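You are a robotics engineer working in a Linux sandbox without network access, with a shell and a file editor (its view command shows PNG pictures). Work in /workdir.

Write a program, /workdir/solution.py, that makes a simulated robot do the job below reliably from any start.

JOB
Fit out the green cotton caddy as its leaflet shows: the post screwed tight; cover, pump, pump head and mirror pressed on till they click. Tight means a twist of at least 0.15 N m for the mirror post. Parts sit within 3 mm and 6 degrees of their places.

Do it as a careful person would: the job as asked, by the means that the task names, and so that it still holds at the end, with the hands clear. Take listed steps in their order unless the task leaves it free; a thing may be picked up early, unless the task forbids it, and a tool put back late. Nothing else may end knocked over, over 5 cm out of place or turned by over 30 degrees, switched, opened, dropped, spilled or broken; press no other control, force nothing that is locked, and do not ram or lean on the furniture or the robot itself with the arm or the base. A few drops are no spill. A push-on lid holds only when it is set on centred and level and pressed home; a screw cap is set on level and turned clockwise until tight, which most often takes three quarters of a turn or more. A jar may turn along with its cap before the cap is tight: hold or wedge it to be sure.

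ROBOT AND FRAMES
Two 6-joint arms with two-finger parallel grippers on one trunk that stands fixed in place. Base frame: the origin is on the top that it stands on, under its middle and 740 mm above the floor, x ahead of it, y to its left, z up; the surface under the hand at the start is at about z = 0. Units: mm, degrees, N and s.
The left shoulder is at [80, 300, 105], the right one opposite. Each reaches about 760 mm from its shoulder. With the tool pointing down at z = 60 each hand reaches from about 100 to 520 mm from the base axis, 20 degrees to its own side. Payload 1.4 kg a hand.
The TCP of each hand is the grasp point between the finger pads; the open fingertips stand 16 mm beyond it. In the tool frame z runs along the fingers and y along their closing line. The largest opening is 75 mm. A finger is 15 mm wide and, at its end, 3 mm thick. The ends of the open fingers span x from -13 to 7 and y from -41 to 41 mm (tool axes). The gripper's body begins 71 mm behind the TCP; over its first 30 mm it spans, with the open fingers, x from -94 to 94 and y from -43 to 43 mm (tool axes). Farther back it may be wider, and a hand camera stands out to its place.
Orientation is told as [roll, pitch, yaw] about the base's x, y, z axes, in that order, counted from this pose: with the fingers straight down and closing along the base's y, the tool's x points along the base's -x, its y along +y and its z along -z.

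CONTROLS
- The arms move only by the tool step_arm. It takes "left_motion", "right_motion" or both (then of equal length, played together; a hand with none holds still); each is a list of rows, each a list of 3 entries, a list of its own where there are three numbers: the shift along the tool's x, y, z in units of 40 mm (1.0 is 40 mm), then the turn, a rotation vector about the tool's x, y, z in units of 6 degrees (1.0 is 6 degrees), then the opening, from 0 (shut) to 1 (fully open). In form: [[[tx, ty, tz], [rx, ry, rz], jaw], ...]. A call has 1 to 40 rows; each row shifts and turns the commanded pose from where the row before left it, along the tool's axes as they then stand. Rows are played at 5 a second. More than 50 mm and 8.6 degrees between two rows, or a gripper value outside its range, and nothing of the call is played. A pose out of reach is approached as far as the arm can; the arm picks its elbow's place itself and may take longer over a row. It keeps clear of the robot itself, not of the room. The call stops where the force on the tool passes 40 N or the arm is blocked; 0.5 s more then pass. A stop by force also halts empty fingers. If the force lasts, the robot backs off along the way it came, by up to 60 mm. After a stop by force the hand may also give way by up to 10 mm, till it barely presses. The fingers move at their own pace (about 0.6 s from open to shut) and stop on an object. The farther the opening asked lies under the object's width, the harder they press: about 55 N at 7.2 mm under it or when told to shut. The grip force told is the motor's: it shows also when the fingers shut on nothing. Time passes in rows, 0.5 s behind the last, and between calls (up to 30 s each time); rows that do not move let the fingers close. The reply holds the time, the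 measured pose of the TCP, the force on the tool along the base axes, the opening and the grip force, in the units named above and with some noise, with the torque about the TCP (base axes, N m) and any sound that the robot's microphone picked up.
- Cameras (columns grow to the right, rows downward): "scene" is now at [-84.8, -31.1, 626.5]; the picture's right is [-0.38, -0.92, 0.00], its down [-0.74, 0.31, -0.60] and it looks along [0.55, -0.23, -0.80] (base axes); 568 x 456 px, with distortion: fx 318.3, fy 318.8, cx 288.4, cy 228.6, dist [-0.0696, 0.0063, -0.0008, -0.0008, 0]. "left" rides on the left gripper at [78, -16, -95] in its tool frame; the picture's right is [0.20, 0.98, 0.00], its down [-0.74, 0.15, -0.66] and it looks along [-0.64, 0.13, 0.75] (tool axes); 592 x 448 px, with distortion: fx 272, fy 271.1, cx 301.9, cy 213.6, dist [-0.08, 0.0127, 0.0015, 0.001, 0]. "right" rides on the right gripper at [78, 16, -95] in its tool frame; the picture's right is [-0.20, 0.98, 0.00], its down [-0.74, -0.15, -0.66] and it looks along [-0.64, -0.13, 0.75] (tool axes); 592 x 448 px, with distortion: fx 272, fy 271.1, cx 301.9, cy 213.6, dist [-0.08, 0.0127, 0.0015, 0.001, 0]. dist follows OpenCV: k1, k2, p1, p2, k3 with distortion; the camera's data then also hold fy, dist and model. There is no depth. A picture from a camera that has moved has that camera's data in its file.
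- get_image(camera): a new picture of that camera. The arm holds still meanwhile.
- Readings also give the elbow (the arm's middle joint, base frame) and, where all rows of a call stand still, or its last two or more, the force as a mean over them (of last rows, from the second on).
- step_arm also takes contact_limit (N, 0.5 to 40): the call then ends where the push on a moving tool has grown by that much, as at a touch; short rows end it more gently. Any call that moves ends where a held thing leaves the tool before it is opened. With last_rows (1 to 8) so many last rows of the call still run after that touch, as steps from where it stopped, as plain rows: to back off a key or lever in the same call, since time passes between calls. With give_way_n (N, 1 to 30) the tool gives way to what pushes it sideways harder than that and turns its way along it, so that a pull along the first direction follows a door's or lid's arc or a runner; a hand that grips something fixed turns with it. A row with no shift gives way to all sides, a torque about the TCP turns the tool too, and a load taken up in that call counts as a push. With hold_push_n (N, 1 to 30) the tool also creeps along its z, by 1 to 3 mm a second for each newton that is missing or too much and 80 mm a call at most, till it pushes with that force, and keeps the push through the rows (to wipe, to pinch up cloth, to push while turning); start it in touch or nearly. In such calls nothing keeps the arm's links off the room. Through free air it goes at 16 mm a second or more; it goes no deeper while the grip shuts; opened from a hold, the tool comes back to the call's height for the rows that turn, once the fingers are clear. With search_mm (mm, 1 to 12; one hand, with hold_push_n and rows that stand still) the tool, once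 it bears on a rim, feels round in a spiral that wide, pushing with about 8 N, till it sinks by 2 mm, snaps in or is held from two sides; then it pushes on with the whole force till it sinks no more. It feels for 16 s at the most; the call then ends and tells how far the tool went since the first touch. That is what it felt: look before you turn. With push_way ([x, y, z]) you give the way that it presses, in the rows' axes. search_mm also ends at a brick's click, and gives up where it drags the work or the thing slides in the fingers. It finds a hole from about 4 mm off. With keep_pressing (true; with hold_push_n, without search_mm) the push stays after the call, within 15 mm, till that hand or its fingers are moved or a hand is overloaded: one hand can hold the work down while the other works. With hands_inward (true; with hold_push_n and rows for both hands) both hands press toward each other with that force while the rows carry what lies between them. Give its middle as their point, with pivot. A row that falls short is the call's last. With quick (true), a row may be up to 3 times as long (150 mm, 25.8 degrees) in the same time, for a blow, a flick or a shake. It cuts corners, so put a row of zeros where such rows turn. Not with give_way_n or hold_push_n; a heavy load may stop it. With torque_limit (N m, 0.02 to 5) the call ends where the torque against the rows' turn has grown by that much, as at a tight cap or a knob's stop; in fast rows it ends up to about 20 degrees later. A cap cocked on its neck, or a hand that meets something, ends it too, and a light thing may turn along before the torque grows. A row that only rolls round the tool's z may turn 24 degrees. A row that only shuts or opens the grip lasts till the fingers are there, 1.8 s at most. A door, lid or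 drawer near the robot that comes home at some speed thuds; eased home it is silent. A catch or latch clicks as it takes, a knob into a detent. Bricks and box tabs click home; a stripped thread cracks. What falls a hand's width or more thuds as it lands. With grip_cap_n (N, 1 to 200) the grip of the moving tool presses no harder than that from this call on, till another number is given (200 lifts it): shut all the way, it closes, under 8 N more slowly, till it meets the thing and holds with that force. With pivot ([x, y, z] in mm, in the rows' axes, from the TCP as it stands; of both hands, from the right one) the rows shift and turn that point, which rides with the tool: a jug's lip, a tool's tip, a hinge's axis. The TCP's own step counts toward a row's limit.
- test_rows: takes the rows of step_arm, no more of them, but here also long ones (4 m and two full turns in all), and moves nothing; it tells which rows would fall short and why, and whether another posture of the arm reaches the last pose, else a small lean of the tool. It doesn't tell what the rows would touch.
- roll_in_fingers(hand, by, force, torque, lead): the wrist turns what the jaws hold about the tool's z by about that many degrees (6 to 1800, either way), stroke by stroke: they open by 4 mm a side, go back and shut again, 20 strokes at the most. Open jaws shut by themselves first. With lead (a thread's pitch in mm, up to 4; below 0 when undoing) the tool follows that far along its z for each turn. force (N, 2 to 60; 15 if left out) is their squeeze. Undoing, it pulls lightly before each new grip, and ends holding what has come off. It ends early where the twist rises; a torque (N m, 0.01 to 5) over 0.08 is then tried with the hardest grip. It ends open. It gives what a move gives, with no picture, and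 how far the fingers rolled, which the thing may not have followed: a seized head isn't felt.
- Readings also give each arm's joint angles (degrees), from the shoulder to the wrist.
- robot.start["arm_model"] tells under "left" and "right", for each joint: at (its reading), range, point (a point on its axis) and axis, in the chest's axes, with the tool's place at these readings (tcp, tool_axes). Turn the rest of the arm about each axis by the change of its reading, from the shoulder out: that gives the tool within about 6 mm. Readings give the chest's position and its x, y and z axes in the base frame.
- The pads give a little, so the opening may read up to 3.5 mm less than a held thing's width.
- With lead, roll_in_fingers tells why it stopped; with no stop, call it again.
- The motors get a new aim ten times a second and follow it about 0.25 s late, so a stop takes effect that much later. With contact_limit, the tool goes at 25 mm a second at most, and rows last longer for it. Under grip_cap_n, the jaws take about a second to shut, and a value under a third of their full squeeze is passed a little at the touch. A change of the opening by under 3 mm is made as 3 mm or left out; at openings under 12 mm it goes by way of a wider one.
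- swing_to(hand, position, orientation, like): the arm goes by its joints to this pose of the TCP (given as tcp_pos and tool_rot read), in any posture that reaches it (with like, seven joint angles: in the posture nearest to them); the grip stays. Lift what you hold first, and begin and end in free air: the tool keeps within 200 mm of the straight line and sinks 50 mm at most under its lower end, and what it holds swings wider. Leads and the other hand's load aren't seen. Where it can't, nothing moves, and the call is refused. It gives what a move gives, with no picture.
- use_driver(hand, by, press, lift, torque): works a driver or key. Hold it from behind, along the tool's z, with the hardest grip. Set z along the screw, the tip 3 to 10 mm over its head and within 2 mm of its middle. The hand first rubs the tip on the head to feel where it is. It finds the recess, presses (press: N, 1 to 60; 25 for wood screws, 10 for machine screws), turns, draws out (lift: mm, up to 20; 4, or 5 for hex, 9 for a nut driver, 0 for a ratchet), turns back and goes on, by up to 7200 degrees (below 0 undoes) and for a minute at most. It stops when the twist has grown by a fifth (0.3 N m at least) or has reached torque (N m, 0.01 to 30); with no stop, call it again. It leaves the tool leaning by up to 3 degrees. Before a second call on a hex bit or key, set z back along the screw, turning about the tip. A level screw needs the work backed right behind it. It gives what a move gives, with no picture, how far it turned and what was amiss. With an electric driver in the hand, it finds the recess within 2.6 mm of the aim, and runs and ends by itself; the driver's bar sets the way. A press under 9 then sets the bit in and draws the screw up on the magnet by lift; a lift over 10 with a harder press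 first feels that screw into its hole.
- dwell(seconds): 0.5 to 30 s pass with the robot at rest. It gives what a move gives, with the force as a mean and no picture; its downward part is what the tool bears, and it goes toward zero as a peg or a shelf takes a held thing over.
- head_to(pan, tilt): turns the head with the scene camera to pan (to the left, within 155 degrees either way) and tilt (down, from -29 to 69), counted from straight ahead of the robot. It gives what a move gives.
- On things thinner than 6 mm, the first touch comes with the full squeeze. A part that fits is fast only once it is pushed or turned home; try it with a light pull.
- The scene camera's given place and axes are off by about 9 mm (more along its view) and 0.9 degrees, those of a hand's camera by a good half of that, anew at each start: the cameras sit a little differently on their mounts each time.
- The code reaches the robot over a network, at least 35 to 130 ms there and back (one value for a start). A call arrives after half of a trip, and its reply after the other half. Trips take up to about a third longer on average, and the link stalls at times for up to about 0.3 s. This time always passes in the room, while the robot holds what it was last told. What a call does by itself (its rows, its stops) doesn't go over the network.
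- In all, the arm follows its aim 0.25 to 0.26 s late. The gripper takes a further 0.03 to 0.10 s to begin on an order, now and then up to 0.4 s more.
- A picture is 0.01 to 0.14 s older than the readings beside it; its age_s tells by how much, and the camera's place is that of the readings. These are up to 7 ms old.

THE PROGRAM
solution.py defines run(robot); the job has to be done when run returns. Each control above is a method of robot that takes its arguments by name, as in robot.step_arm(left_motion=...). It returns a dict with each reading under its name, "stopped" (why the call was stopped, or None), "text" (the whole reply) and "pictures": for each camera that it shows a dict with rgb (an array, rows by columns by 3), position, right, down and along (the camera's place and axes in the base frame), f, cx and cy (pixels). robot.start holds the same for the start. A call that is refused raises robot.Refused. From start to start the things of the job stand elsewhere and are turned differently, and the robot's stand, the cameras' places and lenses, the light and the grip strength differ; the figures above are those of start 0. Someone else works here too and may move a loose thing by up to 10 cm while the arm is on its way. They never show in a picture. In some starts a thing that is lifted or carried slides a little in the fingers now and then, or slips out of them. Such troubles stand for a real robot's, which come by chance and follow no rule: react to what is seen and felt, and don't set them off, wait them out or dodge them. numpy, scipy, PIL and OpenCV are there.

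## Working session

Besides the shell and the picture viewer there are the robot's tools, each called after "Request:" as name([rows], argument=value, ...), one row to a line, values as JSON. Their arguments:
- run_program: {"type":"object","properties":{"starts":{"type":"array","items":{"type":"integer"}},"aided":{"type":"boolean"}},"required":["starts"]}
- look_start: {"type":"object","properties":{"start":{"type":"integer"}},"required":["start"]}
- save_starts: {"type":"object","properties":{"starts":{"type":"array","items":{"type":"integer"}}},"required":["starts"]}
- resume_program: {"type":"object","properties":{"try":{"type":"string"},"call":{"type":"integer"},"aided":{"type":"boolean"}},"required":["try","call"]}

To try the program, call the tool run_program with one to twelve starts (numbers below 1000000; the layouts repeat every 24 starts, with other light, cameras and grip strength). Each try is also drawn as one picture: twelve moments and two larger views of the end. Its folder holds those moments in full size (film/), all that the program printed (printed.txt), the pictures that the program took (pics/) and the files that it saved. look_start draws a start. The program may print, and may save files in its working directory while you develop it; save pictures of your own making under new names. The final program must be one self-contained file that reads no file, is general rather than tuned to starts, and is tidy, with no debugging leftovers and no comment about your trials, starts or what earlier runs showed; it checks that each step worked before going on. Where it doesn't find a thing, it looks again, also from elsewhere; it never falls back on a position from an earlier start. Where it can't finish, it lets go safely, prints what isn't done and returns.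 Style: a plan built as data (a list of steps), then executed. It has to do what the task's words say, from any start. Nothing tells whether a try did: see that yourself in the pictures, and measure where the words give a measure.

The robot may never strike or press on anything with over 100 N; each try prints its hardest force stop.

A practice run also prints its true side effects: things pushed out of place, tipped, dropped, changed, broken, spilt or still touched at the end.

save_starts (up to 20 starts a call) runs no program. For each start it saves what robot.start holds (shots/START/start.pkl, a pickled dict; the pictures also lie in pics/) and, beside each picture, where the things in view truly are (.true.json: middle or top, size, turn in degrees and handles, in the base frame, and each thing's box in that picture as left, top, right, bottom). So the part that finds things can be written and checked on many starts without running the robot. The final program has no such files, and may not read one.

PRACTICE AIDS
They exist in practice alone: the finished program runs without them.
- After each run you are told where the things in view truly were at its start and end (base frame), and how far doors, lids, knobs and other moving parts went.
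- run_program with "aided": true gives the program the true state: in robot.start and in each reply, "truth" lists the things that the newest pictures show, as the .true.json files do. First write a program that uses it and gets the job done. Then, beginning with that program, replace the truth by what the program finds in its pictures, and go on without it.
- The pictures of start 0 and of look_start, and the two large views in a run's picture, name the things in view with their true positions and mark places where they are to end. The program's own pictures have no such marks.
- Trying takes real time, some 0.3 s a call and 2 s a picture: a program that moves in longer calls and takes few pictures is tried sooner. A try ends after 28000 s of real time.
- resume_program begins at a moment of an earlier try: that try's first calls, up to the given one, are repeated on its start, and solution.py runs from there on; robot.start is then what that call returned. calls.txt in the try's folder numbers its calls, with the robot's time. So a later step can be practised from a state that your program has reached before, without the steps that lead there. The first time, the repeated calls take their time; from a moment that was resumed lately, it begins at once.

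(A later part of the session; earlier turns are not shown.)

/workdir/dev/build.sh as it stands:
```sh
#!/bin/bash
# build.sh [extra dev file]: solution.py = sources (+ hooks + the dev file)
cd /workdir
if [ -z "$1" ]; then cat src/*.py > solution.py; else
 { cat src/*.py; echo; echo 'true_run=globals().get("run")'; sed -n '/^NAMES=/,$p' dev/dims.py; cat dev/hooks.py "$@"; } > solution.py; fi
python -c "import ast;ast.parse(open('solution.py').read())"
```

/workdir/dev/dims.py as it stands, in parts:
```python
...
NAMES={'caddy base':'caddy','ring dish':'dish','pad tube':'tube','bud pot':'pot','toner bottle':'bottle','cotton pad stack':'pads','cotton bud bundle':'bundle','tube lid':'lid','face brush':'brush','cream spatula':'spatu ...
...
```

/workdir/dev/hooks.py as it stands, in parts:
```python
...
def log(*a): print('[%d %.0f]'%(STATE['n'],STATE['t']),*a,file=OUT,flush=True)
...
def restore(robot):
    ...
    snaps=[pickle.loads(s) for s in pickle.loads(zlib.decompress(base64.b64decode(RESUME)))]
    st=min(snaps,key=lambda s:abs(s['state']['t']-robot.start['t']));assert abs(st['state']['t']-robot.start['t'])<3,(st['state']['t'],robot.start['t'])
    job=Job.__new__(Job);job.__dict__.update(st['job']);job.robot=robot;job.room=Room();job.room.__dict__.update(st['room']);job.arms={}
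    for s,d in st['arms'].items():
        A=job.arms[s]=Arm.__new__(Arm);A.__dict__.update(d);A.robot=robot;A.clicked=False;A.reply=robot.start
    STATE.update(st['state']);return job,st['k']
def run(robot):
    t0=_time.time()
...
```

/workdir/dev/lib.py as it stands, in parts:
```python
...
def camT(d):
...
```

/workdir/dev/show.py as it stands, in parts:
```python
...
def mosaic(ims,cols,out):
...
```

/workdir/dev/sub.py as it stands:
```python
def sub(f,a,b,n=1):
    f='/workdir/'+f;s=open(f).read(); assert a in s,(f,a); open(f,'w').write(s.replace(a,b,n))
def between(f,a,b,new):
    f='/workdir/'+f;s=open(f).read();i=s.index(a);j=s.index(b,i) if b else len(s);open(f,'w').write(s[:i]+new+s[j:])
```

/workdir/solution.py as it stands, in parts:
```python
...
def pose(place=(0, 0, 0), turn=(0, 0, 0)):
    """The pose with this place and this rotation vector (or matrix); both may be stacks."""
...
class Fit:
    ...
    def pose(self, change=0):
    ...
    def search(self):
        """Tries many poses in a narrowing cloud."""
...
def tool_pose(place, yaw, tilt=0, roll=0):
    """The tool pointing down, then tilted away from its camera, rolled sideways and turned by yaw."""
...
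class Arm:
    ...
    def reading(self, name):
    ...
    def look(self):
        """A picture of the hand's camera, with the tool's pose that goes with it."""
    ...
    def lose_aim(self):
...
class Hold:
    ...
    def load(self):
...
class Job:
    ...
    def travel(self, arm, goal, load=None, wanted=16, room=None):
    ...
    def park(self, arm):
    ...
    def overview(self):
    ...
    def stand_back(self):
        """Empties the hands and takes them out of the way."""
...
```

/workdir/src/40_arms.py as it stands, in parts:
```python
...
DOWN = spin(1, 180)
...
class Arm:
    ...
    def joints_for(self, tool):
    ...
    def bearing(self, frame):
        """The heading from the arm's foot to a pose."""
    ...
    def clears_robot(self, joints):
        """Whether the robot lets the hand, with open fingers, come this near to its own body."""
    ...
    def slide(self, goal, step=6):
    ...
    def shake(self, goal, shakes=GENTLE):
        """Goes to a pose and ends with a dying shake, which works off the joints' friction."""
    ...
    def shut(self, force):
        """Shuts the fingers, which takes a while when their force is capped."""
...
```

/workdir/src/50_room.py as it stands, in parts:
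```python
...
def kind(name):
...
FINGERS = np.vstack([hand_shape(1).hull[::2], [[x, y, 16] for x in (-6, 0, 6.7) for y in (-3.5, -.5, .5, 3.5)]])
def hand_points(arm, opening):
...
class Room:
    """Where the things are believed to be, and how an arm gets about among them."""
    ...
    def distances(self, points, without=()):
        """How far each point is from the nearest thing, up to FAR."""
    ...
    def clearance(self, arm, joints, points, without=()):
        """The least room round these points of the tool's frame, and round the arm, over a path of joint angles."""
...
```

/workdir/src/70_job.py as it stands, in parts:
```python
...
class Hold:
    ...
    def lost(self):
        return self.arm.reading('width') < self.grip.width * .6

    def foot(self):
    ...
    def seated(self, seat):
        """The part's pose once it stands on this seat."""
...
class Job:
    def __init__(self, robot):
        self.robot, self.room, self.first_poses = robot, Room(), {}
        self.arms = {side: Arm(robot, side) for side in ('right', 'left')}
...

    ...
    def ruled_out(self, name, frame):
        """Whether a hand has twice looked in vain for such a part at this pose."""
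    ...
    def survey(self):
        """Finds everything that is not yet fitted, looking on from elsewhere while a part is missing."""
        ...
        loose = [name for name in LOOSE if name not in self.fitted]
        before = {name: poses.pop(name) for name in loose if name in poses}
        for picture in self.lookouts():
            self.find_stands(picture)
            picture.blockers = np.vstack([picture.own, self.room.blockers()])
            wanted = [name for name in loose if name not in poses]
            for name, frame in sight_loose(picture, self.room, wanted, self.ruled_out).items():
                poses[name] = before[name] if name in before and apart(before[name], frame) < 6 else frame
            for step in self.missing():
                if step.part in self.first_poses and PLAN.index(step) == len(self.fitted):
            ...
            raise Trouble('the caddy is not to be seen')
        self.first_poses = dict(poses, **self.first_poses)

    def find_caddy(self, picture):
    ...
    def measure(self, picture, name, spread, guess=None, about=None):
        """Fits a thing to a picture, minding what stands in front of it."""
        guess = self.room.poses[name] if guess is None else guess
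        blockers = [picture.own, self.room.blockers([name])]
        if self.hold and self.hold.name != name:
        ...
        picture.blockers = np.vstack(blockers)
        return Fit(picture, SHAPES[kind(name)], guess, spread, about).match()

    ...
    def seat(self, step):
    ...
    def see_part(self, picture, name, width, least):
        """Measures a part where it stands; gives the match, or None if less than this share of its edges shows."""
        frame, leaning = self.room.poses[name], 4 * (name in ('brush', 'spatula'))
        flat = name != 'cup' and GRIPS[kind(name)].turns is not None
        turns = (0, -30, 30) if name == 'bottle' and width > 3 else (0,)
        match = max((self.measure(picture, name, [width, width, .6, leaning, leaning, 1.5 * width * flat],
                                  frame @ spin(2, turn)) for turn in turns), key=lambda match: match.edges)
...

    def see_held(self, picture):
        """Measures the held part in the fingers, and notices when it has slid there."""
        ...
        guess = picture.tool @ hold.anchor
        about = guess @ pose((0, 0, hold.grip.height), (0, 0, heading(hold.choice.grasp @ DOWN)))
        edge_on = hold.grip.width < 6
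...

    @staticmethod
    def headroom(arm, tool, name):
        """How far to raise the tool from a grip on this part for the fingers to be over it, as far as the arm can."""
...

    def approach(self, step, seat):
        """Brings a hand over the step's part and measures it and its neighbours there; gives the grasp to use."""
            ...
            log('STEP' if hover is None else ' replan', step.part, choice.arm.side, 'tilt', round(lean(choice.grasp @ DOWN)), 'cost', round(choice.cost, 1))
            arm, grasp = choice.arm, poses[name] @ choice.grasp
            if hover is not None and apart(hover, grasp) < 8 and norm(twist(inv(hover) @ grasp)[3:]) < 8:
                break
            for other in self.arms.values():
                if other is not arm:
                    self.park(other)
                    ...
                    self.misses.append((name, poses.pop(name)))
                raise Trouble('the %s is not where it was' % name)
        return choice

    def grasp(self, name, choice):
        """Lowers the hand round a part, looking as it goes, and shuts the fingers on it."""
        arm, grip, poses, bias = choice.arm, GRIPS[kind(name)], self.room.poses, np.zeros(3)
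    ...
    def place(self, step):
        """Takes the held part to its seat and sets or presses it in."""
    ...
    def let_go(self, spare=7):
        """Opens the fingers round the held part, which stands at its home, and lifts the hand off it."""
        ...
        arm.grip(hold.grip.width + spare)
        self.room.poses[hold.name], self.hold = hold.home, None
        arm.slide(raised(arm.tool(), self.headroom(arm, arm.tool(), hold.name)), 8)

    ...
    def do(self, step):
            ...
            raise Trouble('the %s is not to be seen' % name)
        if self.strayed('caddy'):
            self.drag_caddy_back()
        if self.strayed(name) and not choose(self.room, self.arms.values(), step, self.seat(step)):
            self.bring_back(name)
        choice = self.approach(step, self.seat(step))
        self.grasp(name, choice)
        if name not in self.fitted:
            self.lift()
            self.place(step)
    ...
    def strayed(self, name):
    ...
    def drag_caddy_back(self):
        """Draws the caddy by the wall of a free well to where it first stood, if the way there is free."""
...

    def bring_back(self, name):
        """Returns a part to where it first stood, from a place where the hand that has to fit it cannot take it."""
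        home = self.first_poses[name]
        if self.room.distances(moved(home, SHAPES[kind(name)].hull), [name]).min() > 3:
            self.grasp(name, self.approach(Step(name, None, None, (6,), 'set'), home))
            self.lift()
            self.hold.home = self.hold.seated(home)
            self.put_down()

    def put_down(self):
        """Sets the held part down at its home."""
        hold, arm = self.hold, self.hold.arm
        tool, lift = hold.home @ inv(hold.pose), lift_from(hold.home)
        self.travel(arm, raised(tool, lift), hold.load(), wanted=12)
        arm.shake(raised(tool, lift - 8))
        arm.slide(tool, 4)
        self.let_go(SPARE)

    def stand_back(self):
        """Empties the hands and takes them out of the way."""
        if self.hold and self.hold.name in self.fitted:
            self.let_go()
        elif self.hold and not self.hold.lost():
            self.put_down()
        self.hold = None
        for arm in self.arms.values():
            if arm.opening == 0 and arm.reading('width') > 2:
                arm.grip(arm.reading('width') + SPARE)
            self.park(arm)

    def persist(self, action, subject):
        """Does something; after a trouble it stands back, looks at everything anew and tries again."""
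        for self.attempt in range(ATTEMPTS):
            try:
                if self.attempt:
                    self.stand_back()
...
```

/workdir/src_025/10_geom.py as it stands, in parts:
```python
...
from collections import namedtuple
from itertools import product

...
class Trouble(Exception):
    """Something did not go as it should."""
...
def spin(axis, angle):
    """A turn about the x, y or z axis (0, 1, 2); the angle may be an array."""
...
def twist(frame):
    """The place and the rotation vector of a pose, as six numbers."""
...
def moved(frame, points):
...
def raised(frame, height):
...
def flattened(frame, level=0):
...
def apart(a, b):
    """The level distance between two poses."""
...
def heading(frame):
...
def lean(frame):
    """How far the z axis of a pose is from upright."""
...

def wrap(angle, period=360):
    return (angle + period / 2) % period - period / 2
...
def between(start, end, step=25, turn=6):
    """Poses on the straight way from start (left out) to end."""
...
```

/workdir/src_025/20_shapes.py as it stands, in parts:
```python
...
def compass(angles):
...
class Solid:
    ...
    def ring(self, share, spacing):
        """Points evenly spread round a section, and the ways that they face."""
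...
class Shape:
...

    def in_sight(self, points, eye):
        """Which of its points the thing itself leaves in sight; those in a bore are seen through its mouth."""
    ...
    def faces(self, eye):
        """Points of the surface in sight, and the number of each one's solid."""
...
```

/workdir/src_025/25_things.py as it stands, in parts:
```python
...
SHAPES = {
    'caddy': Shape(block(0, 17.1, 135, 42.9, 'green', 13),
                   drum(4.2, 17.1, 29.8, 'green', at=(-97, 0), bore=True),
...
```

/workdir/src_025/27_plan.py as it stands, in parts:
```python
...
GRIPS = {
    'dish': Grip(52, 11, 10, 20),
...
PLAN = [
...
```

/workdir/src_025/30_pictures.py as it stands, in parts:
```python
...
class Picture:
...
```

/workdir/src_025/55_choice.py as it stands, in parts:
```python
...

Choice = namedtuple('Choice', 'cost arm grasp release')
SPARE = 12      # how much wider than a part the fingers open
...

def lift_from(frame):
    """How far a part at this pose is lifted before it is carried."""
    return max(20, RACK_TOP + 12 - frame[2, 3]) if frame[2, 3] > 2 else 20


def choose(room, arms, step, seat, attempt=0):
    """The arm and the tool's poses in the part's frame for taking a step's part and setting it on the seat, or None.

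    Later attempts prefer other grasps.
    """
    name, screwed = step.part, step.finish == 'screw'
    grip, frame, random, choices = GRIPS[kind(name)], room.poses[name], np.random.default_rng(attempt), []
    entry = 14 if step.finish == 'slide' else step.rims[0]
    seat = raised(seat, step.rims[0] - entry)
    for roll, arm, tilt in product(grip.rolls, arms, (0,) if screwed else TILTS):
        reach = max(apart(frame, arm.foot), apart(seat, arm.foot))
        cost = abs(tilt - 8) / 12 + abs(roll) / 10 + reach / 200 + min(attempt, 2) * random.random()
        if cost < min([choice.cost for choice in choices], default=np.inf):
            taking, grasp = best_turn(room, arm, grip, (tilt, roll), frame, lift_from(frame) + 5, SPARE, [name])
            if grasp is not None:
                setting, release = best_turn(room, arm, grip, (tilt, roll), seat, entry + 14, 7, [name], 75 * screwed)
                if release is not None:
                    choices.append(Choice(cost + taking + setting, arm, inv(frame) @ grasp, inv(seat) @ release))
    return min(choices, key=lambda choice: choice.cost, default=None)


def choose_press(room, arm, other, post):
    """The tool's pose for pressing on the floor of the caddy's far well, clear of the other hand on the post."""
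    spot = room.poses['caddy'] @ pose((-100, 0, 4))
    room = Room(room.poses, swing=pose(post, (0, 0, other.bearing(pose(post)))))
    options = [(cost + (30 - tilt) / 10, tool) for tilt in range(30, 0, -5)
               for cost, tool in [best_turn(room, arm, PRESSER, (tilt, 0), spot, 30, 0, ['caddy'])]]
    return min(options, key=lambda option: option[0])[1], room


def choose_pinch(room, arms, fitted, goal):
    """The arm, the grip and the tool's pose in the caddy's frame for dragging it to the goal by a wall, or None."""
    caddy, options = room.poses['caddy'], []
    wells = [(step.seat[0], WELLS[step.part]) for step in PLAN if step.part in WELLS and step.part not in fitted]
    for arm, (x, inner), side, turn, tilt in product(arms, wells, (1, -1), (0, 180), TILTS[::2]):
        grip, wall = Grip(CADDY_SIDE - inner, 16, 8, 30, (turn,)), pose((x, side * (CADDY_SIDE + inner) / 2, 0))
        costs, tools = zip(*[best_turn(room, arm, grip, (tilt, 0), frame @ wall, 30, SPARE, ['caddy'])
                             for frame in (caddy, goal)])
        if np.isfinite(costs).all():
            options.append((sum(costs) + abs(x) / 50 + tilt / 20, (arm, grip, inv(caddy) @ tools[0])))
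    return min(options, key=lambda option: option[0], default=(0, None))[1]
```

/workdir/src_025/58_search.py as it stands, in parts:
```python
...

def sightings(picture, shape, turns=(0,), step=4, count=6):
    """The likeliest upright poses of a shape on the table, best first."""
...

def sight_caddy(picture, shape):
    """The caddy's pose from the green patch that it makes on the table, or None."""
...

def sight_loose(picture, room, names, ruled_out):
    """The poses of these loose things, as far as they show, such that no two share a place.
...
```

```bash
cd /workdir; cat > dev/resume.py <<'E'
# resume.py run:k[@time] ...: appends the snapshots to solution.py and prints the calls to resume from
import sys,pickle,zlib,base64
S=[]
for a in sys.argv[1:]:
    r,k=a.split(':');k,*t=k.split('@');s=pickle.load(open(f'/workdir/runs/{r}/log.pkl','rb'))['snaps'][int(k)];S.append(s)
    import re;t=float(t[0]) if t else float(re.search(r'\[\d+ (\d+)\] SNAP %s\n'%k,open(f'/workdir/runs/{r}/out.txt').read())[1])
    rows=[l.split() for l in open(f'/workdir/runs/{r}/calls.txt') if l[0].isdigit()];print(r,[' '.join(x) for x in rows if abs(float(x[1])-t)<1.1])
open('/workdir/solution.py','a').write('\nRESUME=%r\n'%base64.b64encode(zlib.compress(pickle.dumps(S))))
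E
python - <<'E'
exec(open('/workdir/dev/sub.py').read())
sub('dev/hooks.py',";assert abs(st['state']['t']-robot.start['t'])<3,(st['state']['t'],robot.start['t'])",";late=abs(st['state']['t']-robot.start['t'])>1.5")
sub('dev/hooks.py',"A.clicked=False;A.reply=robot.start\n","A.clicked=False;A.reply=robot.start\n        if late or not hasattr(A,'doubt'):A.lose_aim();A.opening=max(0,float(A.reading('width')))\n")
E
cat > dev/x6.py <<'E'
def main(robot):
    job,first=restore(robot)
    job.room.poses['tube']=pose((144,132,0))
    job.stand_back()
    job.overview();job.robot.head_to(pan=25,tilt=69);job.overview()
    for side,views in(('left',[tool_pose((230,110,150),-50,10),tool_pose((200,90,130),-70,0)]),('right',[tool_pose((170,100,150),75,20),tool_pose((190,140,120),120,10)])):
        arm=job.arms[side]
        for v in views:
            try:job.travel(arm,v);arm.look()
            except Trouble as e:log(e)
        job.park(arm)
E
dev/build.sh dev/x6.py; python dev/resume.py 025_start34:4@593.3; grep -h "SLID" -B1 runs/0[12]*/out.txt | grep -c SLID; for f in runs/01[5-9]*/out.txt runs/02*/out.txt; do awk -v f=$f '/STEP/{s=$4} /SLID/{printf "%s:%s ", substr(f,6,11), s}' $f; done
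```

```text
025_start34 ['317 593.3 s step_arm']
14
019_start1/:pads 019_start5/:pads 020_start13:bottle 020_start2/:cover 021_start14:pot 021_start14:bottle 024_start24:tube 024_start25:tube 024_start31:pot 024_start33:tube 025_start36:post 025_start40:bottle 025_start41:bottle 025_start50:pads 
```

Request:
resume_program(try="025_start34", call=317, aided=true)

```text
start 34: the program ran to its end; ended at 633 s after 20 calls; force stops 0; side effects: none; picture: runs/026_start34/film.png
truly, at the start (base frame, mm): caddy base middle [265.0, -53.0, 16.0], turned -85.0 degrees; ring dish middle [378.0, -96.0, 7.0], turned -89.0 degrees; pad tube middle [226.0, 140.0, 39.0], turned -70.0 degrees; bud pot middle [458.0, -42.0, 20.0], turned -80.0 degrees; toner bottle middle [485.0, 185.0, 35.0], turned -89.0 degrees; cotton pad stack middle [230.0, 244.0, 15.0], turned -82.0 degrees; cotton pad stack middle [318.0, 150.0, 15.0], turned -64.0 degrees; cotton bud bundle middle [413.0, 117.0, 36.0], turned -109.0 degrees; tube lid middle [373.0, 5.0, 14.0], turned -81.0 degrees; face brush middle [364.0, -311.0, 78.0], turned -104.0 degrees; cream spatula middle [412.0, -323.0, 68.0], turned -14.0 degrees; mirror post middle [198.0, -241.0, 49.0], turned -84.0 degrees; toner pump middle [315.0, -300.0, 39.0], turned -104.0 degrees; bud cover middle [468.0, -140.0, 27.0], turned -83.0 degrees; pump head middle [417.0, -220.0, 11.0], turned -79.0 degrees; swivel mirror middle [468.0, -336.0, 84.0], turned -104.0 degrees
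truly, at the end (base frame, mm): caddy base middle [266.0, -53.0, 16.0], turned -85.0 degrees; ring dish middle [286.0, -150.0, 26.0], turned -90.0 degrees; pad tube middle [144.0, 132.0, 29.0], turned -99.0 degrees; bud pot middle [263.0, -25.0, 25.0], turned -60.0 degrees; toner bottle middle [268.0, -87.0, 40.0], turned -175.0 degrees; cotton pad stack middle [230.0, 244.0, 15.0], turned -82.0 degrees; cotton pad stack middle [318.0, 150.0, 15.0], turned -64.0 degrees; cotton bud bundle middle [413.0, 117.0, 36.0], turned -109.0 degrees; tube lid middle [373.0, 5.0, 14.0], turned -81.0 degrees; face brush middle [364.0, -311.0, 78.0], turned -104.0 degrees; cream spatula middle [412.0, -323.0, 68.0], turned -14.0 degrees; mirror post middle [287.0, -151.0, 71.0], turned 34.0 degrees; toner pump middle [315.0, -300.0, 39.0], turned -104.0 degrees; bud cover middle [468.0, -140.0, 27.0], turned -83.0 degrees; pump head middle [417.0, -220.0, 11.0], turned -79.0 degrees; swivel mirror middle [468.0, -336.0, 84.0], turned -104.0 degrees
```

```bash
cd /workdir; cat runs/026_start34/out.txt | cut -c1-200; ls runs/026_start34/pics; cd dev; python - <<'E'
from show import *
L=load('026_start34');ims=[]
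for P in L['pics']:
    im=cv2.imdecode(P['data']['rgb'],1)[:,:,::-1];t=[t for t in P['truth'] if t['name']=='pad tube']
    if not t:continue
    t=t[0];print(t);b=np.array(t['box']).astype(int);c=im[max(0,b[1]-20):b[3]+20,max(0,b[0]-20):b[2]+20]
    k=440/max(c.shape[:2]);ims.append(cv2.resize(np.clip(c*1.5,0,255).astype(np.uint8),None,fx=k,fy=k,interpolation=cv2.INTER_CUBIC))
mosaic(ims,3,'s.png')
E
```

```text
[307 626] a pose is out of the right hand's reach
[310 633] real s 13
367_scene.json
367_scene.png
369_scene.json
369_scene.png
371_left.json
371_left.png
373_left.json
373_left.png
378_right.json
378_right.png
{'name': 'pad tube', 'centre': [144.0, 132.0, 29.0], 'size': [58.0, 58.0, 78.0], 'yaw': -99.0, 'tilt': 90, 'foot_top_z': [-5.0, 63.0]}Traceback (most recent call last):
  File "<stdin>", line 6, in <module>
KeyError: 'box'
```

View /workdir/v/s.png

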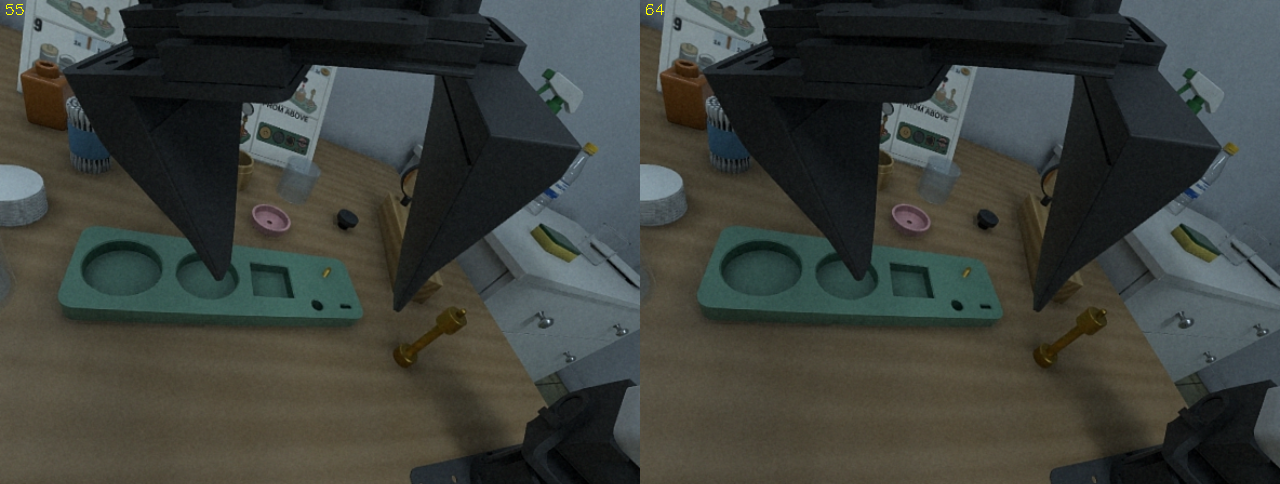

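```bash
cd /workdir/dev; python - <<'E'
from show import *
L=load('026_start34');ims=[]
for P in L['pics']:
    im=cv2.imdecode(P['data']['rgb'],1);p=Picture(dict(P['data'],rgb=im),camT(P['data']),np.ones(3));u=p.project(np.array([[144,132,29.]]))[0].astype(int)
    r=int(70*p.data['f']/norm(p.camera[:3,3]-[144,132,29]));print(u,r)
    c=im[max(0,u[1]-r):u[1]+r,max(0,u[0]-r):u[0]+r,::-1]
    if not c.size:continue
    k=440/max(c.shape[:2]);ims.append(cv2.resize(np.clip(c*1.5,0,255).astype(np.uint8),None,fx=k,fy=k,interpolation=cv2.INTER_CUBIC))
mosaic(ims,3,'s.png')
E
```

```text
[210 320] 27
[291 211] 27
[228 -21] 90
[250  49] 93
[335  91] 81
```

View /workdir/v/s.png

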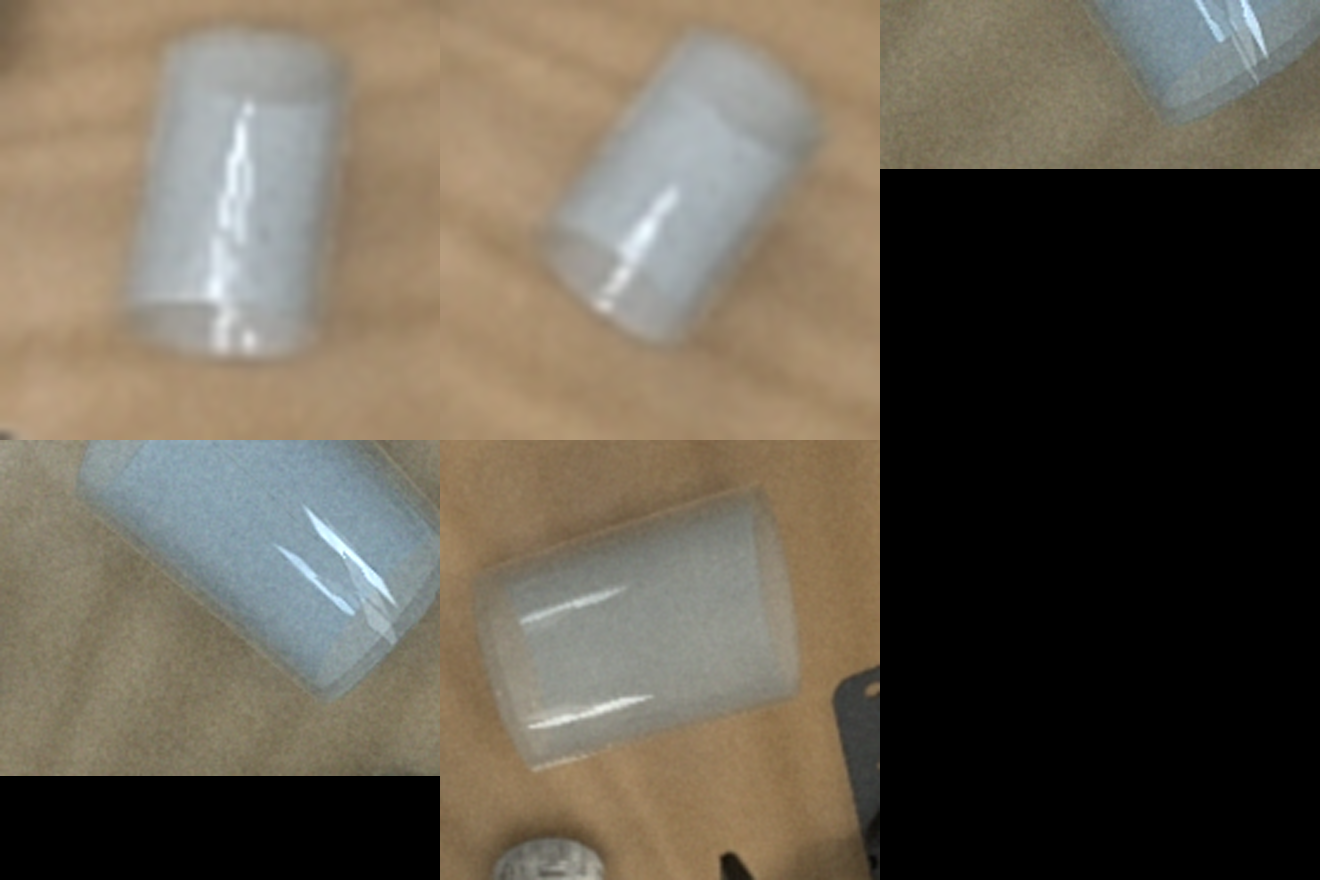

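```bash
cd /workdir; cat > /tmp/e.py <<'E'
exec(open('/workdir/dev/sub.py').read())
sub('src/10_geom.py','''def wrap(angle''','''def lies(frame):
    return lean(frame) > 45


def wrap(angle''')
f='src/20_shapes.py'
sub(f,'''    def in_sight(self''','''    def middle(self, frame):
        """The point on the table under this shape's middle, as a pose."""
        return pose((*moved(frame, np.array([0, 0, self.height / 2]))[:2], 0))

    def lying(self):
        """The pose in which the shape rests on its side, with its middle over the origin."""
        frames = [spin(1, tilt) @ spin(2, turn) @ pose((0, 0, -self.height / 2))
                  for tilt in range(85, 96) for turn in (0, 90)]
        return min((raised(frame, -moved(frame, self.hull)[:, 2].min()) for frame in frames),
                   key=lambda frame: round(frame[2, 3] + self.height / 2 * frame[2, 2], 1))

    def in_sight(self''')

f='src/55_choice.py'
between(f,"Choice = ","def lift_from",'''# A choice: the tool's poses in the part's frame where it is taken and where it is set down, and the pose it goes to.
Choice = namedtuple('Choice', 'cost arm grasp release goal')
SPARE = 12      # how much wider than a part the fingers open
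TILTS = (10, 5, 15, 0, 20, 25, 30, 35)
PRESSER = Grip(0, 0, 16, 20)        # the shut fingers, pressing with their tips


def cheapest(choices):
    return min(choices, key=lambda choice: choice.cost, default=None)


def grip_pose(grip, turn, tilt, roll=0):
    return tool_pose((0, 0, grip.height), turn, tilt, roll) @ pose((0, 0, -grip.depth))


def tightness(room, arm, tool, opening, lift, without):
    """How awkward it is to have the hand at this pose and lift it from there; infinite where that cannot be."""
    joints = arm.joints_for(np.array([raised(tool, height) for height in np.linspace(0, lift, 3)]))
    margin, points = arm.margin(joints).min(), hand_points(arm, opening)
    if margin < 2.5:
        return np.inf
    floor = moved(tool, points[points[:, 2] < -15])[:, 2].min()
    wide = min(floor, room.clearance(arm, joints, points[len(FINGERS):], without)) / 2
    gap = min(wide, room.clearance(arm, joints, points[:len(FINGERS)], without))
    near = apart(tool, arm.foot) < 240 or apart(tool, np.eye(4)) < 260
    if gap < .3 or near and not arm.clears_robot(arm.joints_for(raised(tool, -4))):
        return np.inf
    return max(0, 12 / (gap + 1) - 1) + max(0, 7 - margin) / 4


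def best_turn(room, arm, grip, leaning, frame, lift, spare, without, swing=0):
    """The cheapest way to have the hand on a part at this pose, and lift it: the cost and the tool's pose there.

    leaning holds the tool's tilt and roll, spare the extra opening and swing the turn wished, from straight outward.
    """
    wished, best = arm.bearing(frame) - heading(frame) + swing, (np.inf, None)
    turns = wished - swing + np.arange(-105, 106, 15) if grip.turns is None else grip.turns
    for turn in sorted(turns, key=lambda turn: abs(wrap(turn - wished))):
        cost, tool = (wrap(turn - wished) / 60) ** 2, frame @ grip_pose(grip, turn, *leaning)
        if cost < best[0]:
            cost += tightness(room, arm, tool, grip.width + spare, lift, without)
            best = (cost, tool) if cost < best[0] else best
    return best


''')
sub(f,"""    return max(20, RACK_TOP + 12 - frame[2, 3]) if frame[2, 3] > 2 else 20""","""    return max(20, RACK_TOP + 12 - frame[2, 3]) if frame[2, 3] > 2 and not lies(frame) else 20""")
between(f,"def choose(room","def choose_press",'''def choose(room, arms, step, seat, attempt=0):
    """The cheapest choice for taking a step's part and setting it on the seat; later attempts prefer other ones."""
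    name, screwed = step.part, step.finish == 'screw'
    grip, frame, random, choices = GRIPS[kind(name)], room.poses[name], np.random.default_rng(attempt), []
    entry = 14 if step.finish == 'slide' else step.rims[0]
    low = raised(seat, step.rims[0] - entry)
    arms = [arm for arm in arms if arm.side == 'right' or not screwed]
    for roll, arm, tilt in product(grip.rolls, arms, (0,) if screwed else TILTS):
        reach = max(apart(frame, arm.foot), apart(seat, arm.foot))
        cost = abs(tilt - 8) / 12 + abs(roll) / 10 + reach / 200 + min(attempt, 2) * random.random()
        if not choices or cost < cheapest(choices).cost:
            taking, grasp = best_turn(room, arm, grip, (tilt, roll), frame, lift_from(frame) + 5, SPARE, [name])
            if grasp is not None:
                setting, release = best_turn(room, arm, grip, (tilt, roll), low, entry + 14, 7, [name], 75 * screwed)
                if release is not None:
                    choices.append(Choice(cost + taking + setting, arm, inv(frame) @ grasp, inv(low) @ release, seat))
    return cheapest(choices)


def side_choices(room, arms, name, frame, tilts, goals, lift):
    """The choices for taking a lying part, with the tool at these tilts from its axis, to one of the goals."""
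    grip, up = GRIPS[kind(name)], np.degrees(np.arctan2(frame[2, 1], frame[2, 0]))
    grip = grip._replace(depth=max(grip.depth, 20 - frame[2, 3] - grip.height * frame[2, 2]))
    for arm, tilt, side in product(arms, tilts, (1, -1)):
        tool = grip_pose(grip, up + 90 + 90 * side, tilt * side)
        taking = tightness(room, arm, frame @ tool, grip.width + SPARE, 30, [name]) + apart(frame, arm.foot) / 200
        for goal in goals if np.isfinite(taking) else ():
            setting = tightness(room, arm, goal @ tool, grip.width + SPARE, lift, [name])
            if np.isfinite(setting):
                turn = norm(twist(inv(frame) @ goal)[3:]) / 60
                yield Choice(taking + setting + turn + apart(frame, goal) / 100, arm, tool, tool, goal)


def choose_righting(room, arms, name, spots):
    """The choice for standing a lying part up on one of the spots or, failing that, for laying it so that it can be."""
    shape, frame, tilts = SHAPES[kind(name)], room.poses[name], (55, 62, 70, 48)

    def free(rest):
        goals = [spot @ spin(2, turn) @ rest for spot in spots for turn in range(0, 360, 30)]
        return [goal for goal in goals if room.distances(moved(goal, shape.hull[::3]), [name]).min() > 15]

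    upright = free(np.eye(4))
    direct = cheapest(side_choices(room, arms, name, frame, tilts, upright, 50))
    if direct:
        return direct
    turnings = side_choices(room, arms, name, frame, (90, 72, 108), free(shape.lying()), 30)
    for turning in sorted(turnings, key=lambda choice: choice.cost)[:40]:
        if any(choice.cost < 8 for choice in side_choices(room, arms, name, turning.goal, tilts[:2], upright, 50)):
            return turning


''')

f='src/58_search.py'
between(f,"def sightings(","def sight_caddy",'''def sightings(picture, shape, turns=(0,), step=4, count=6, rest=np.eye(4), area=WORK_AREA):
    """The likeliest poses of a shape that rests on the table in the given way, best first."""
    (x0, x1, y0, y1), size = area, 20 * step
    tile = np.mgrid[-10:10, -10:10, 0:1].reshape(3, -1).T * step + [step / 2, step / 2, 0]
    rows = []
    for x, y, turn in product(np.arange(x0, x1, size) + size / 2, np.arange(y0, y1, size) + size / 2, turns):
        middle, frame = pose((x, y, 0)), spin(2, turn) @ rest
        if not picture.covers(tile[::19], middle).any():
            continue
        edges = picture.edges(shape, middle @ frame, 5 + shape.radius / 20)
        points, paints = picture.faces(shape, middle @ frame)
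        skip = 1 + len(points) // 40
        pixels = [picture.project(moved(frame, p) + tile[:, None], middle) for p in (edges.points, points[::skip])]
        score = picture.score(edges, *pixels, paints[::skip], step / 4)
        rows.append(np.c_[score, tile[:, :2] + [x, y], np.full(len(tile), turn)])
    rows, found = np.vstack([np.zeros((0, 4))] + rows), []
    while len(rows) and count:
        score, x, y, turn = rows[np.argmax(rows[:, 0])]
        rows, count = rows[norm(rows[:, 1:3] - [x, y], axis=1) > 20], count - 1
        spread = [.8 * step, .8 * step, 0, 0, 0, np.ptp(turns) / len(turns) / 2]
        match = Fit(picture, shape, pose((x, y, 0), (0, 0, turn)) @ rest, spread, pose((x, y, 0))).match()
        if match.seen > 15 and match.share > .3:
            found.append(Sighting(score + match.edges, match.pose))
    return sorted(found, key=lambda sighting: -sighting.merit)


''')
between(f,"def sight_loose(",None,'''def sight_loose(picture, room, names, traces, lost, ruled_out):
    """The poses of these loose things, as far as they show, such that no two share a place.

    The room holds the things already found and traces the poses where the others last were. Lost things may also lie
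    on their sides. ruled_out tells which poses a closer look has shown to be wrong.
    """
    places, offers = [], {}
    for name in names:
        shape = SHAPES[kind(name)]
        found = sightings(picture, shape, (0, 30, 60) if name == 'bottle' else (0,))
        if name in lost:
            area = np.repeat(traces[name][:2, 3], 2) + [-200, 200, -200, 200]
            found += sightings(picture, shape, np.arange(0, 360, 18), 4, 4, shape.lying(), area)
        for merit, frame in sorted(found, key=lambda sighting: -sighting.merit):
            if room.distances(moved(frame, shape.hull[::3])).min() > -4 and not ruled_out(name, frame):
                if not any(apart(shape.middle(frame), place) < 30 for place in places):
                    places.append(shape.middle(frame))
                number = np.argmin([apart(shape.middle(frame), place) for place in places])
                distance = apart(frame, traces.get(name, frame))
                offers.setdefault((name, number), Sighting(merit - max(distance / 1e4, (distance - 120) / 400), frame))
    merits = np.array([[offers.get((name, number), [0])[0] for number in range(len(places))] for name in names])
    pairs = zip(*linear_sum_assignment(np.maximum(merits, 1.25), maximize=True))
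    return {names[k]: offers[names[k], number].pose for k, number in pairs if merits[k, number] > 1.25}


''')
E
python /tmp/e.py; cd dev; python - <<'E'
from lib import *
for n,s in SHAPES.items():
    if n in GRIPS: T=s.lying();print(n,round(lean(T)),T[:3,3],T[2,:3])
E
```

```text
dish 90 [-6.15  0.   25.51] [-1.  0.  0.]
post 91 [-47.99   0.    11.85] [-1.    0.   -0.02]
bottle 90 [-34.15   0.    19.6 ] [-1.  0.  0.]
pot 90 [-19.5    0.    26.63] [-1.  0.  0.]
tube 90 [-38.75   0.    28.64] [-1.  0.  0.]
pads 90 [-14.5    0.    24.81] [-1.  0.  0.]
bundle 90 [-35.75   0.    19.97] [-1.  0.  0.]
pump 85 [-34.12   0.    10.64] [-1.    0.    0.09]
cover 90 [-26.65   0.    26.63] [-1.  0.  0.]
head 85 [-10.26   0.    15.37] [-1.    0.    0.09]
lid 95 [-13.55   0.    29.62] [-1.    0.   -0.09]
spatula 90 [-43.85   0.     2.  ] [-0.  1.  0.]
brush 87 [-53.43   0.     6.18] [-1.    0.    0.05]
mirror 91 [-39.77   0.     6.86] [-0.    1.   -0.02]
```

```bash
cd /workdir; cat > /tmp/e.py <<'E'
exec(open('/workdir/dev/sub.py').read())
f='src/70_job.py'
sub(f,"self.robot, self.room, self.first_poses = robot, Room(), {}","self.robot, self.room, self.first_poses, self.traces = robot, Room(), {}, {}")
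sub(f,"""        before = {name: poses.pop(name) for name in loose if name in poses}
""","""        before = {name: poses.pop(name) for name in loose if name in poses}
        lost = [name for name in self.traces if name not in before or lies(before[name])]
""")
sub(f,"""            for name, frame in sight_loose(picture, self.room, wanted, self.ruled_out).items():
                poses[name] = before[name] if name in before and apart(before[name], frame) < 6 else frame
""","""            for name, frame in sight_loose(picture, self.room, wanted, self.traces, lost, self.ruled_out).items():
                still = name in before and name not in lost and apart(before[name], frame) < 6
                poses[name] = before[name] if still else frame
            lost = list(self.traces)
""")
sub(f,"""        self.first_poses = dict(poses, **self.first_poses)
""","""        self.first_poses, self.traces = dict(poses, **self.first_poses), dict(poses, **self.traces)
""")
sub(f,"""        guess = self.room.poses[name] if guess is None else guess
""","""        shape, guess = SHAPES[kind(name)], self.room.poses[name] if guess is None else guess
        about = shape.middle(guess) if about is None and lies(guess) else about
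""")
sub(f,"return Fit(picture, SHAPES[kind(name)], guess, spread, about).match()","return Fit(picture, shape, guess, spread, about).match()")
between(f,"        frame, leaning = self.room.poses[name], 4 *","        match = max((self.measure(picture, name, [width","""        frame = self.room.poses[name]
        flat = lies(frame) or name != 'cup' and GRIPS[kind(name)].turns is not None
        leaning = 4 * (name in ('brush', 'spatula') and not lies(frame))
        turns = (0, -30, 30) if name == 'bottle' and width > 3 and not lies(frame) else (0,)
""")
sub(f,'''    def see_held(self''','''    def tell_ends(self, picture, name):
        """Finds which way round a clear part lies: the table shows through more at its open end."""
        shape, frame = SHAPES[name], self.room.poses[name]
        discs = [shape.solids[0].ring(end, 5)[0] * [.5, .5, 1] for end in (0, 1)]
        foot, top = (np.median(sample(picture.hue, picture.project(disc, frame)) @ [0, 1, -1]) for disc in discs)
        log('  ends', round(foot * 100), round(top * 100), [mean(picture.unblocked(disc, frame)) for disc in discs])
        if (foot > top) == (name == 'tube'):
            self.room.poses[name] = frame @ pose((0, 0, shape.height), (180, 0, 0))

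    def see_held(self''')
sub(f,"(0, 0, heading(hold.choice.grasp @ DOWN)))","(0, 0, heading(hold.choice.grasp @ spin(2, 90)) + 90))")
between(f,"    @staticmethod\n    def headroom","            arm, grasp = choice.arm",'''    def headroom(self, arm, tool, name):
        """How far to raise the tool from a grip on this part for the fingers to be over it, as far as the arm can."""
        over = (SHAPES[kind(name)].hull - [0, 0, GRIPS[kind(name)].height]) @ self.room.poses[name][2, :3]
        heights = np.arange(over.max() + 25, 0, -3)
        return next((h for h in heights if arm.margin(arm.joints_for(raised(tool, h))) > 2.5), 0)

    def approach(self, name, chooser):
        """Brings a hand over a part and measures it and its neighbours there; gives the chooser's last choice."""
        poses, hover = self.room.poses, None
        for _ in range(4):
            choice = chooser()
            if choice is None:
                raise Trouble('no hand can bring the %s to its place' % name)
            log('STEP' if hover is None else ' replan', name, choice.arm.side, 'tilt', round(lean(choice.grasp @ DOWN)), 'cost', round(choice.cost, 1), 'goal', choice.goal[:3, 3], round(lean(choice.goal)))
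''')
sub(f,"""                break
            for other in self.arms.values():""","""                return choice
            for other in self.arms.values():""")
sub(f,"""                raise Trouble('the %s is not where it was' % name)
        return choice
""","""                raise Trouble('the %s is not where it was' % name)
            if name in ('tube', 'cover') and lies(poses[name]):
                self.tell_ends(picture, name)
        raise Trouble('the %s is seen differently from each side' % name)
""")
sub(f,"""        self.room.poses[hold.name], self.hold = hold.home, None
""","""        self.room.poses[hold.name], self.traces[hold.name], self.hold = hold.home, hold.home, None
""")
between(f,"        if self.strayed('caddy'):","        self.grasp(name, choice)\n        if name not in","""        if self.strayed('caddy'):
            self.drag_caddy_back()
        if lies(self.room.poses[name]):
            self.stand_up(name)
        if self.strayed(name) and not self.chooser(step, self.seat(step))():
            self.bring_back(name)
        choice = self.approach(name, self.chooser(step, self.seat(step)))
""")
sub(f,'''    def approach(self''','''    def chooser(self, step, seat):
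        return lambda: choose(self.room, self.arms.values(), step, seat, self.attempt)

    def approach(self''')
between(f,"    def bring_back(","    def stand_back(",'''    def bring_back(self, name):
        """Returns a part to where it first stood, from a place where the hand that has to fit it cannot take it."""
        home = self.first_poses[name]
        if self.room.distances(moved(home, SHAPES[kind(name)].hull), [name]).min() > 3:
            self.shift(name, self.chooser(Step(name, None, None, (6,), 'set'), home))

    def stand_up(self, name):
        """Stands a part that lies on its side up again, where it is or where a part has stood before."""
        spots = [SHAPES[kind(name)].middle(self.room.poses[name])]
        spots += [flattened(self.first_poses[other]) for other in [name] + self.fitted if other in LOOSE]
        for _ in range(3):
            self.shift(name, lambda: choose_righting(self.room, self.arms.values(), name, spots))
            if not lies(self.room.poses[name]):
                return
        raise Trouble('the %s cannot be stood up' % name)

    def shift(self, name, chooser):
        """Brings a part to another pose on the table."""
        choice = self.approach(name, chooser)
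        self.grasp(name, choice)
        self.lift()
        self.put_down(self.hold.seated(choice.goal))

    def put_down(self, home):
        """Sets the held part down at this pose."""
        hold, arm, lift = self.hold, self.hold.arm, lift_from(home)
        self.travel(arm, raised(home @ inv(hold.pose), lift), hold.load(), wanted=12)
        hold.home = home
        self.see_held(arm.look())
        arm.shake(raised(home @ inv(hold.pose), lift - 8))
        arm.slide(home @ inv(hold.pose), 4)
        log('  down', twist(inv(home) @ arm.tool() @ hold.pose))
        self.let_go(SPARE)

''')
sub(f,"""            self.put_down()
        self.hold = None
""","""            self.put_down(self.hold.home)
        elif self.hold:
            self.traces[self.hold.name], self.hold = pose(self.hold.foot()), None
""")
E
python /tmp/e.py; grep -n "def stand_back" -A16 src/70_job.py
```

```text
567:    def stand_back(self):
568-        """Empties the hands and takes them out of the way."""
569-        if self.hold and self.hold.name in self.fitted:
570-            self.let_go()
571-        elif self.hold and not self.hold.lost():
572-            self.put_down(self.hold.home)
573-        elif self.hold:
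574-            self.traces[self.hold.name], self.hold = pose(self.hold.foot()), None
575-        for arm in self.arms.values():
576-            if arm.opening == 0 and arm.reading('width') > 2:
577-                arm.grip(arm.reading('width') + SPARE)
578-            self.park(arm)
579-
580-    def persist(self, action, subject):
581-        """Does something; after a trouble it stands back, looks at everything anew and tries again."""
582-        for self.attempt in range(ATTEMPTS):
583-            try:
```

```bash
cd /workdir; cat > /tmp/e.py <<'E'
exec(open('/workdir/dev/sub.py').read())
f='src/70_job.py'
sub(f,"""        hold.home = home
        self.see_held(arm.look())
""","""        hold.home = home
        with suppress(Trouble):
            self.see_held(arm.look())
""")
sub('src/10_geom.py',"from itertools","from contextlib import suppress\nfrom itertools")
sub(f,"""        return self.arm.reading('width') < self.grip.width * .6
""","""        return self.arm.reading('width') < self.grip.width * .6 or 'left the tool' in self.arm.reply['text']
""")
E
python /tmp/e.py; cat > dev/x7.py <<'E'
# lays the step's part on its side, then lets the job recover
def truth_of(job,name):
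    job.overview();return [(t['centre'],t['tilt'],t['yaw']) for t in STATE['last'] if NAMES.get(t['name'])==kind(name)]
def topple(job,step,rng):
    name=step.part;shape=SHAPES[kind(name)];home=job.room.poses[name];seat=job.seat(step)
    c=job.approach(name,job.chooser(step,seat));job.grasp(name,c);job.lift();h=job.hold;arm=h.arm
    for _ in range(3000):
        xy=home[:2,3]+rng.random()*(seat-home)[:2,3]+rng.normal(0,35,2);a=rng.uniform(0,2*np.pi)
        F=pose((*xy,shape.radius*.8+8),np.r_[compass(a),0]*rng.uniform(50,65))@pose(turn=(0,0,rng.uniform(0,360)))
        if abs((F@h.choice.grasp)[2,1])>.25:continue
        if job.room.distances(moved(F,shape.hull)*[1,1,.3]).min()<22-_/200 or not 150<xy[0]<470 or xy[1]>190:continue
        if tightness(job.room,arm,F@inv(h.pose),h.grip.width+20,50,[])<4:break
    else:raise Trouble('no place to topple')
    job.travel(arm,F@inv(h.pose),h.load(),wanted=10);arm.grip(h.grip.width+20);arm.slide(raised(arm.tool(),50),10);arm.shut(20)
    job.stand_back();job.survey();log('TOPPLED',name,truth_of(job,name),name in job.room.poses and (job.room.poses[name][:3,3],job.room.poses[name][:3,2]*10),'meant',F[:3,2]*10)
def turn_round(job,name,rng):
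    shape=SHAPES[kind(name)];m=shape.middle(job.room.poses[name]);goals=[m@spin(2,t)@shape.lying() for t in rng.uniform(0,360,12)]
    goals=[g for g in goals if job.room.distances(moved(g,shape.hull),[name]).min()>8]
    def pick():
        for g in goals:
            c=cheapest(side_choices(job.room,job.arms.values(),name,job.room.poses[name],(90,),[g],30))
            if c:return c
    job.shift(name,pick);job.stand_back();job.room.poses.pop(name);job.survey();log('TURNED',name,truth_of(job,name))
def main(robot):
    job,first=restore(robot);rng=np.random.default_rng(int(robot.start['t']*10)+SEED)
    for k in range(first,LAST):
        step=PLAN[k];STATE['quiet']=[a for a,v in NAMES.items() if v==kind(step.part)][0]
        if k in TOPPLE:
            try:
                job.attempt=0;topple(job,step,rng)
                if rng.random()<.5 and step.part in job.room.poses and lies(job.room.poses[step.part]):turn_round(job,step.part,rng)
            except Trouble as e:log('DEV trouble',e);job.stand_back();job.survey()
        job.persist(job.do,step)
    job.stand_back()
E
echo "SEED=0;LAST=5;TOPPLE=(1,2,3,4)" > /tmp/p.py; dev/build.sh dev/x7.py /tmp/p.py;  python dev/resume.py 025_start36:1 025_start37:1
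```

```text
025_start36 ['116 240.2 s step_arm', '117 240.3 s get_image']
025_start37 ['138 264.3 s step_arm', '139 264.3 s get_image']
```

```bash
cd /workdir; python - <<'E'
exec(open('/workdir/dev/sub.py').read())
sub('dev/hooks.py',"    STATE.update(st['state']);return","    job.__dict__.setdefault('traces',dict(job.first_poses))\n    STATE.update(st['state']);return")
E
dev/build.sh dev/x7.py /tmp/p.py;  python dev/resume.py 025_start36:1 025_start37:1
```

```text
025_start36 ['116 240.2 s step_arm', '117 240.3 s get_image']
025_start37 ['138 264.3 s step_arm', '139 264.3 s get_image']
```

Request:
resume_program(try="025_start36", call=117, aided=true)

```text
start 36: the program ran to its end; ended at 415 s after 70 calls; force stops 0; side effects: none; picture: runs/027_start36/film.png
truly, at the start (base frame, mm): caddy base middle [279.0, -57.0, 16.0], turned -97.0 degrees; ring dish middle [452.0, -42.0, 7.0], turned -82.0 degrees; pad tube middle [214.0, 138.0, 39.0], turned -119.0 degrees; bud pot middle [387.0, 45.0, 20.0], turned -90.0 degrees; toner bottle middle [485.0, 163.0, 35.0], turned -71.0 degrees; cotton pad stack middle [226.0, 224.0, 15.0], turned -82.0 degrees; cotton pad stack middle [405.0, 146.0, 15.0], turned -115.0 degrees; cotton bud bundle middle [462.0, 71.0, 36.0], turned -91.0 degrees; tube lid middle [323.0, 136.0, 14.0], turned -88.0 degrees; face brush middle [334.0, -334.0, 78.0], turned -88.0 degrees; cream spatula middle [384.0, -335.0, 68.0], turned 2.0 degrees; mirror post middle [313.0, -254.0, 49.0], turned -68.0 degrees; toner pump middle [284.0, -335.0, 39.0], turned -88.0 degrees; bud cover middle [478.0, -154.0, 27.0], turned -94.0 degrees; pump head middle [473.0, -221.0, 11.0], turned -71.0 degrees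; swivel mirror middle [441.0, -331.0, 84.0], turned -88.0 degrees
truly, at the end (base frame, mm): caddy base middle [279.0, -57.0, 16.0], turned -97.0 degrees; ring dish middle [279.0, -157.0, 26.0], turned -85.0 degrees; pad tube middle [214.0, 138.0, 39.0], turned -119.0 degrees; bud pot middle [387.0, 45.0, 20.0], turned -90.0 degrees; toner bottle middle [485.0, 163.0, 35.0], turned -71.0 degrees; cotton pad stack middle [226.0, 224.0, 15.0], turned -82.0 degrees; cotton pad stack middle [405.0, 146.0, 15.0], turned -115.0 degrees; cotton bud bundle middle [462.0, 71.0, 36.0], turned -91.0 degrees; tube lid middle [323.0, 136.0, 14.0], turned -88.0 degrees; face brush middle [334.0, -334.0, 78.0], turned -88.0 degrees; cream spatula middle [384.0, -335.0, 68.0], turned 2.0 degrees; mirror post middle [231.0, -266.0, 12.0], turned 152.0 degrees; toner pump middle [284.0, -335.0, 39.0], turned -88.0 degrees; bud cover middle [478.0, -154.0, 27.0], turned -94.0 degrees; pump head middle [473.0, -221.0, 11.0], turned -71.0 degrees; swivel mirror middle [441.0, -331.0, 84.0], turned -88.0 degrees
~~~~~~~~~~^^
  File "solution.py", line 1360, in survey
    for picture in self.lookouts():
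                   ~~~~~~~~~~~~~^^
  File "solution.py", line 1350, in lookouts
    self.travel(arm, lookout, wanted=40)
    ~~~~~~~~~~~^^^^^^^^^^^^^^^^^^^^^^^^^
  File "solution.py", line 1273, in travel
    for leg in (room or self.room).route(arm, goal, load, wanted):
               ~~~~~~~~~~~~~~~~~~~~~~~~~^^^^^^^^^^^^^^^^^^^^^^^^^
  File "solution.py", line 930, in route
    raise Trouble('a pose is out of the %s hand\'s reach' % arm.side)
<run_path>.Trouble: a pose is out of the left hand's reach
```

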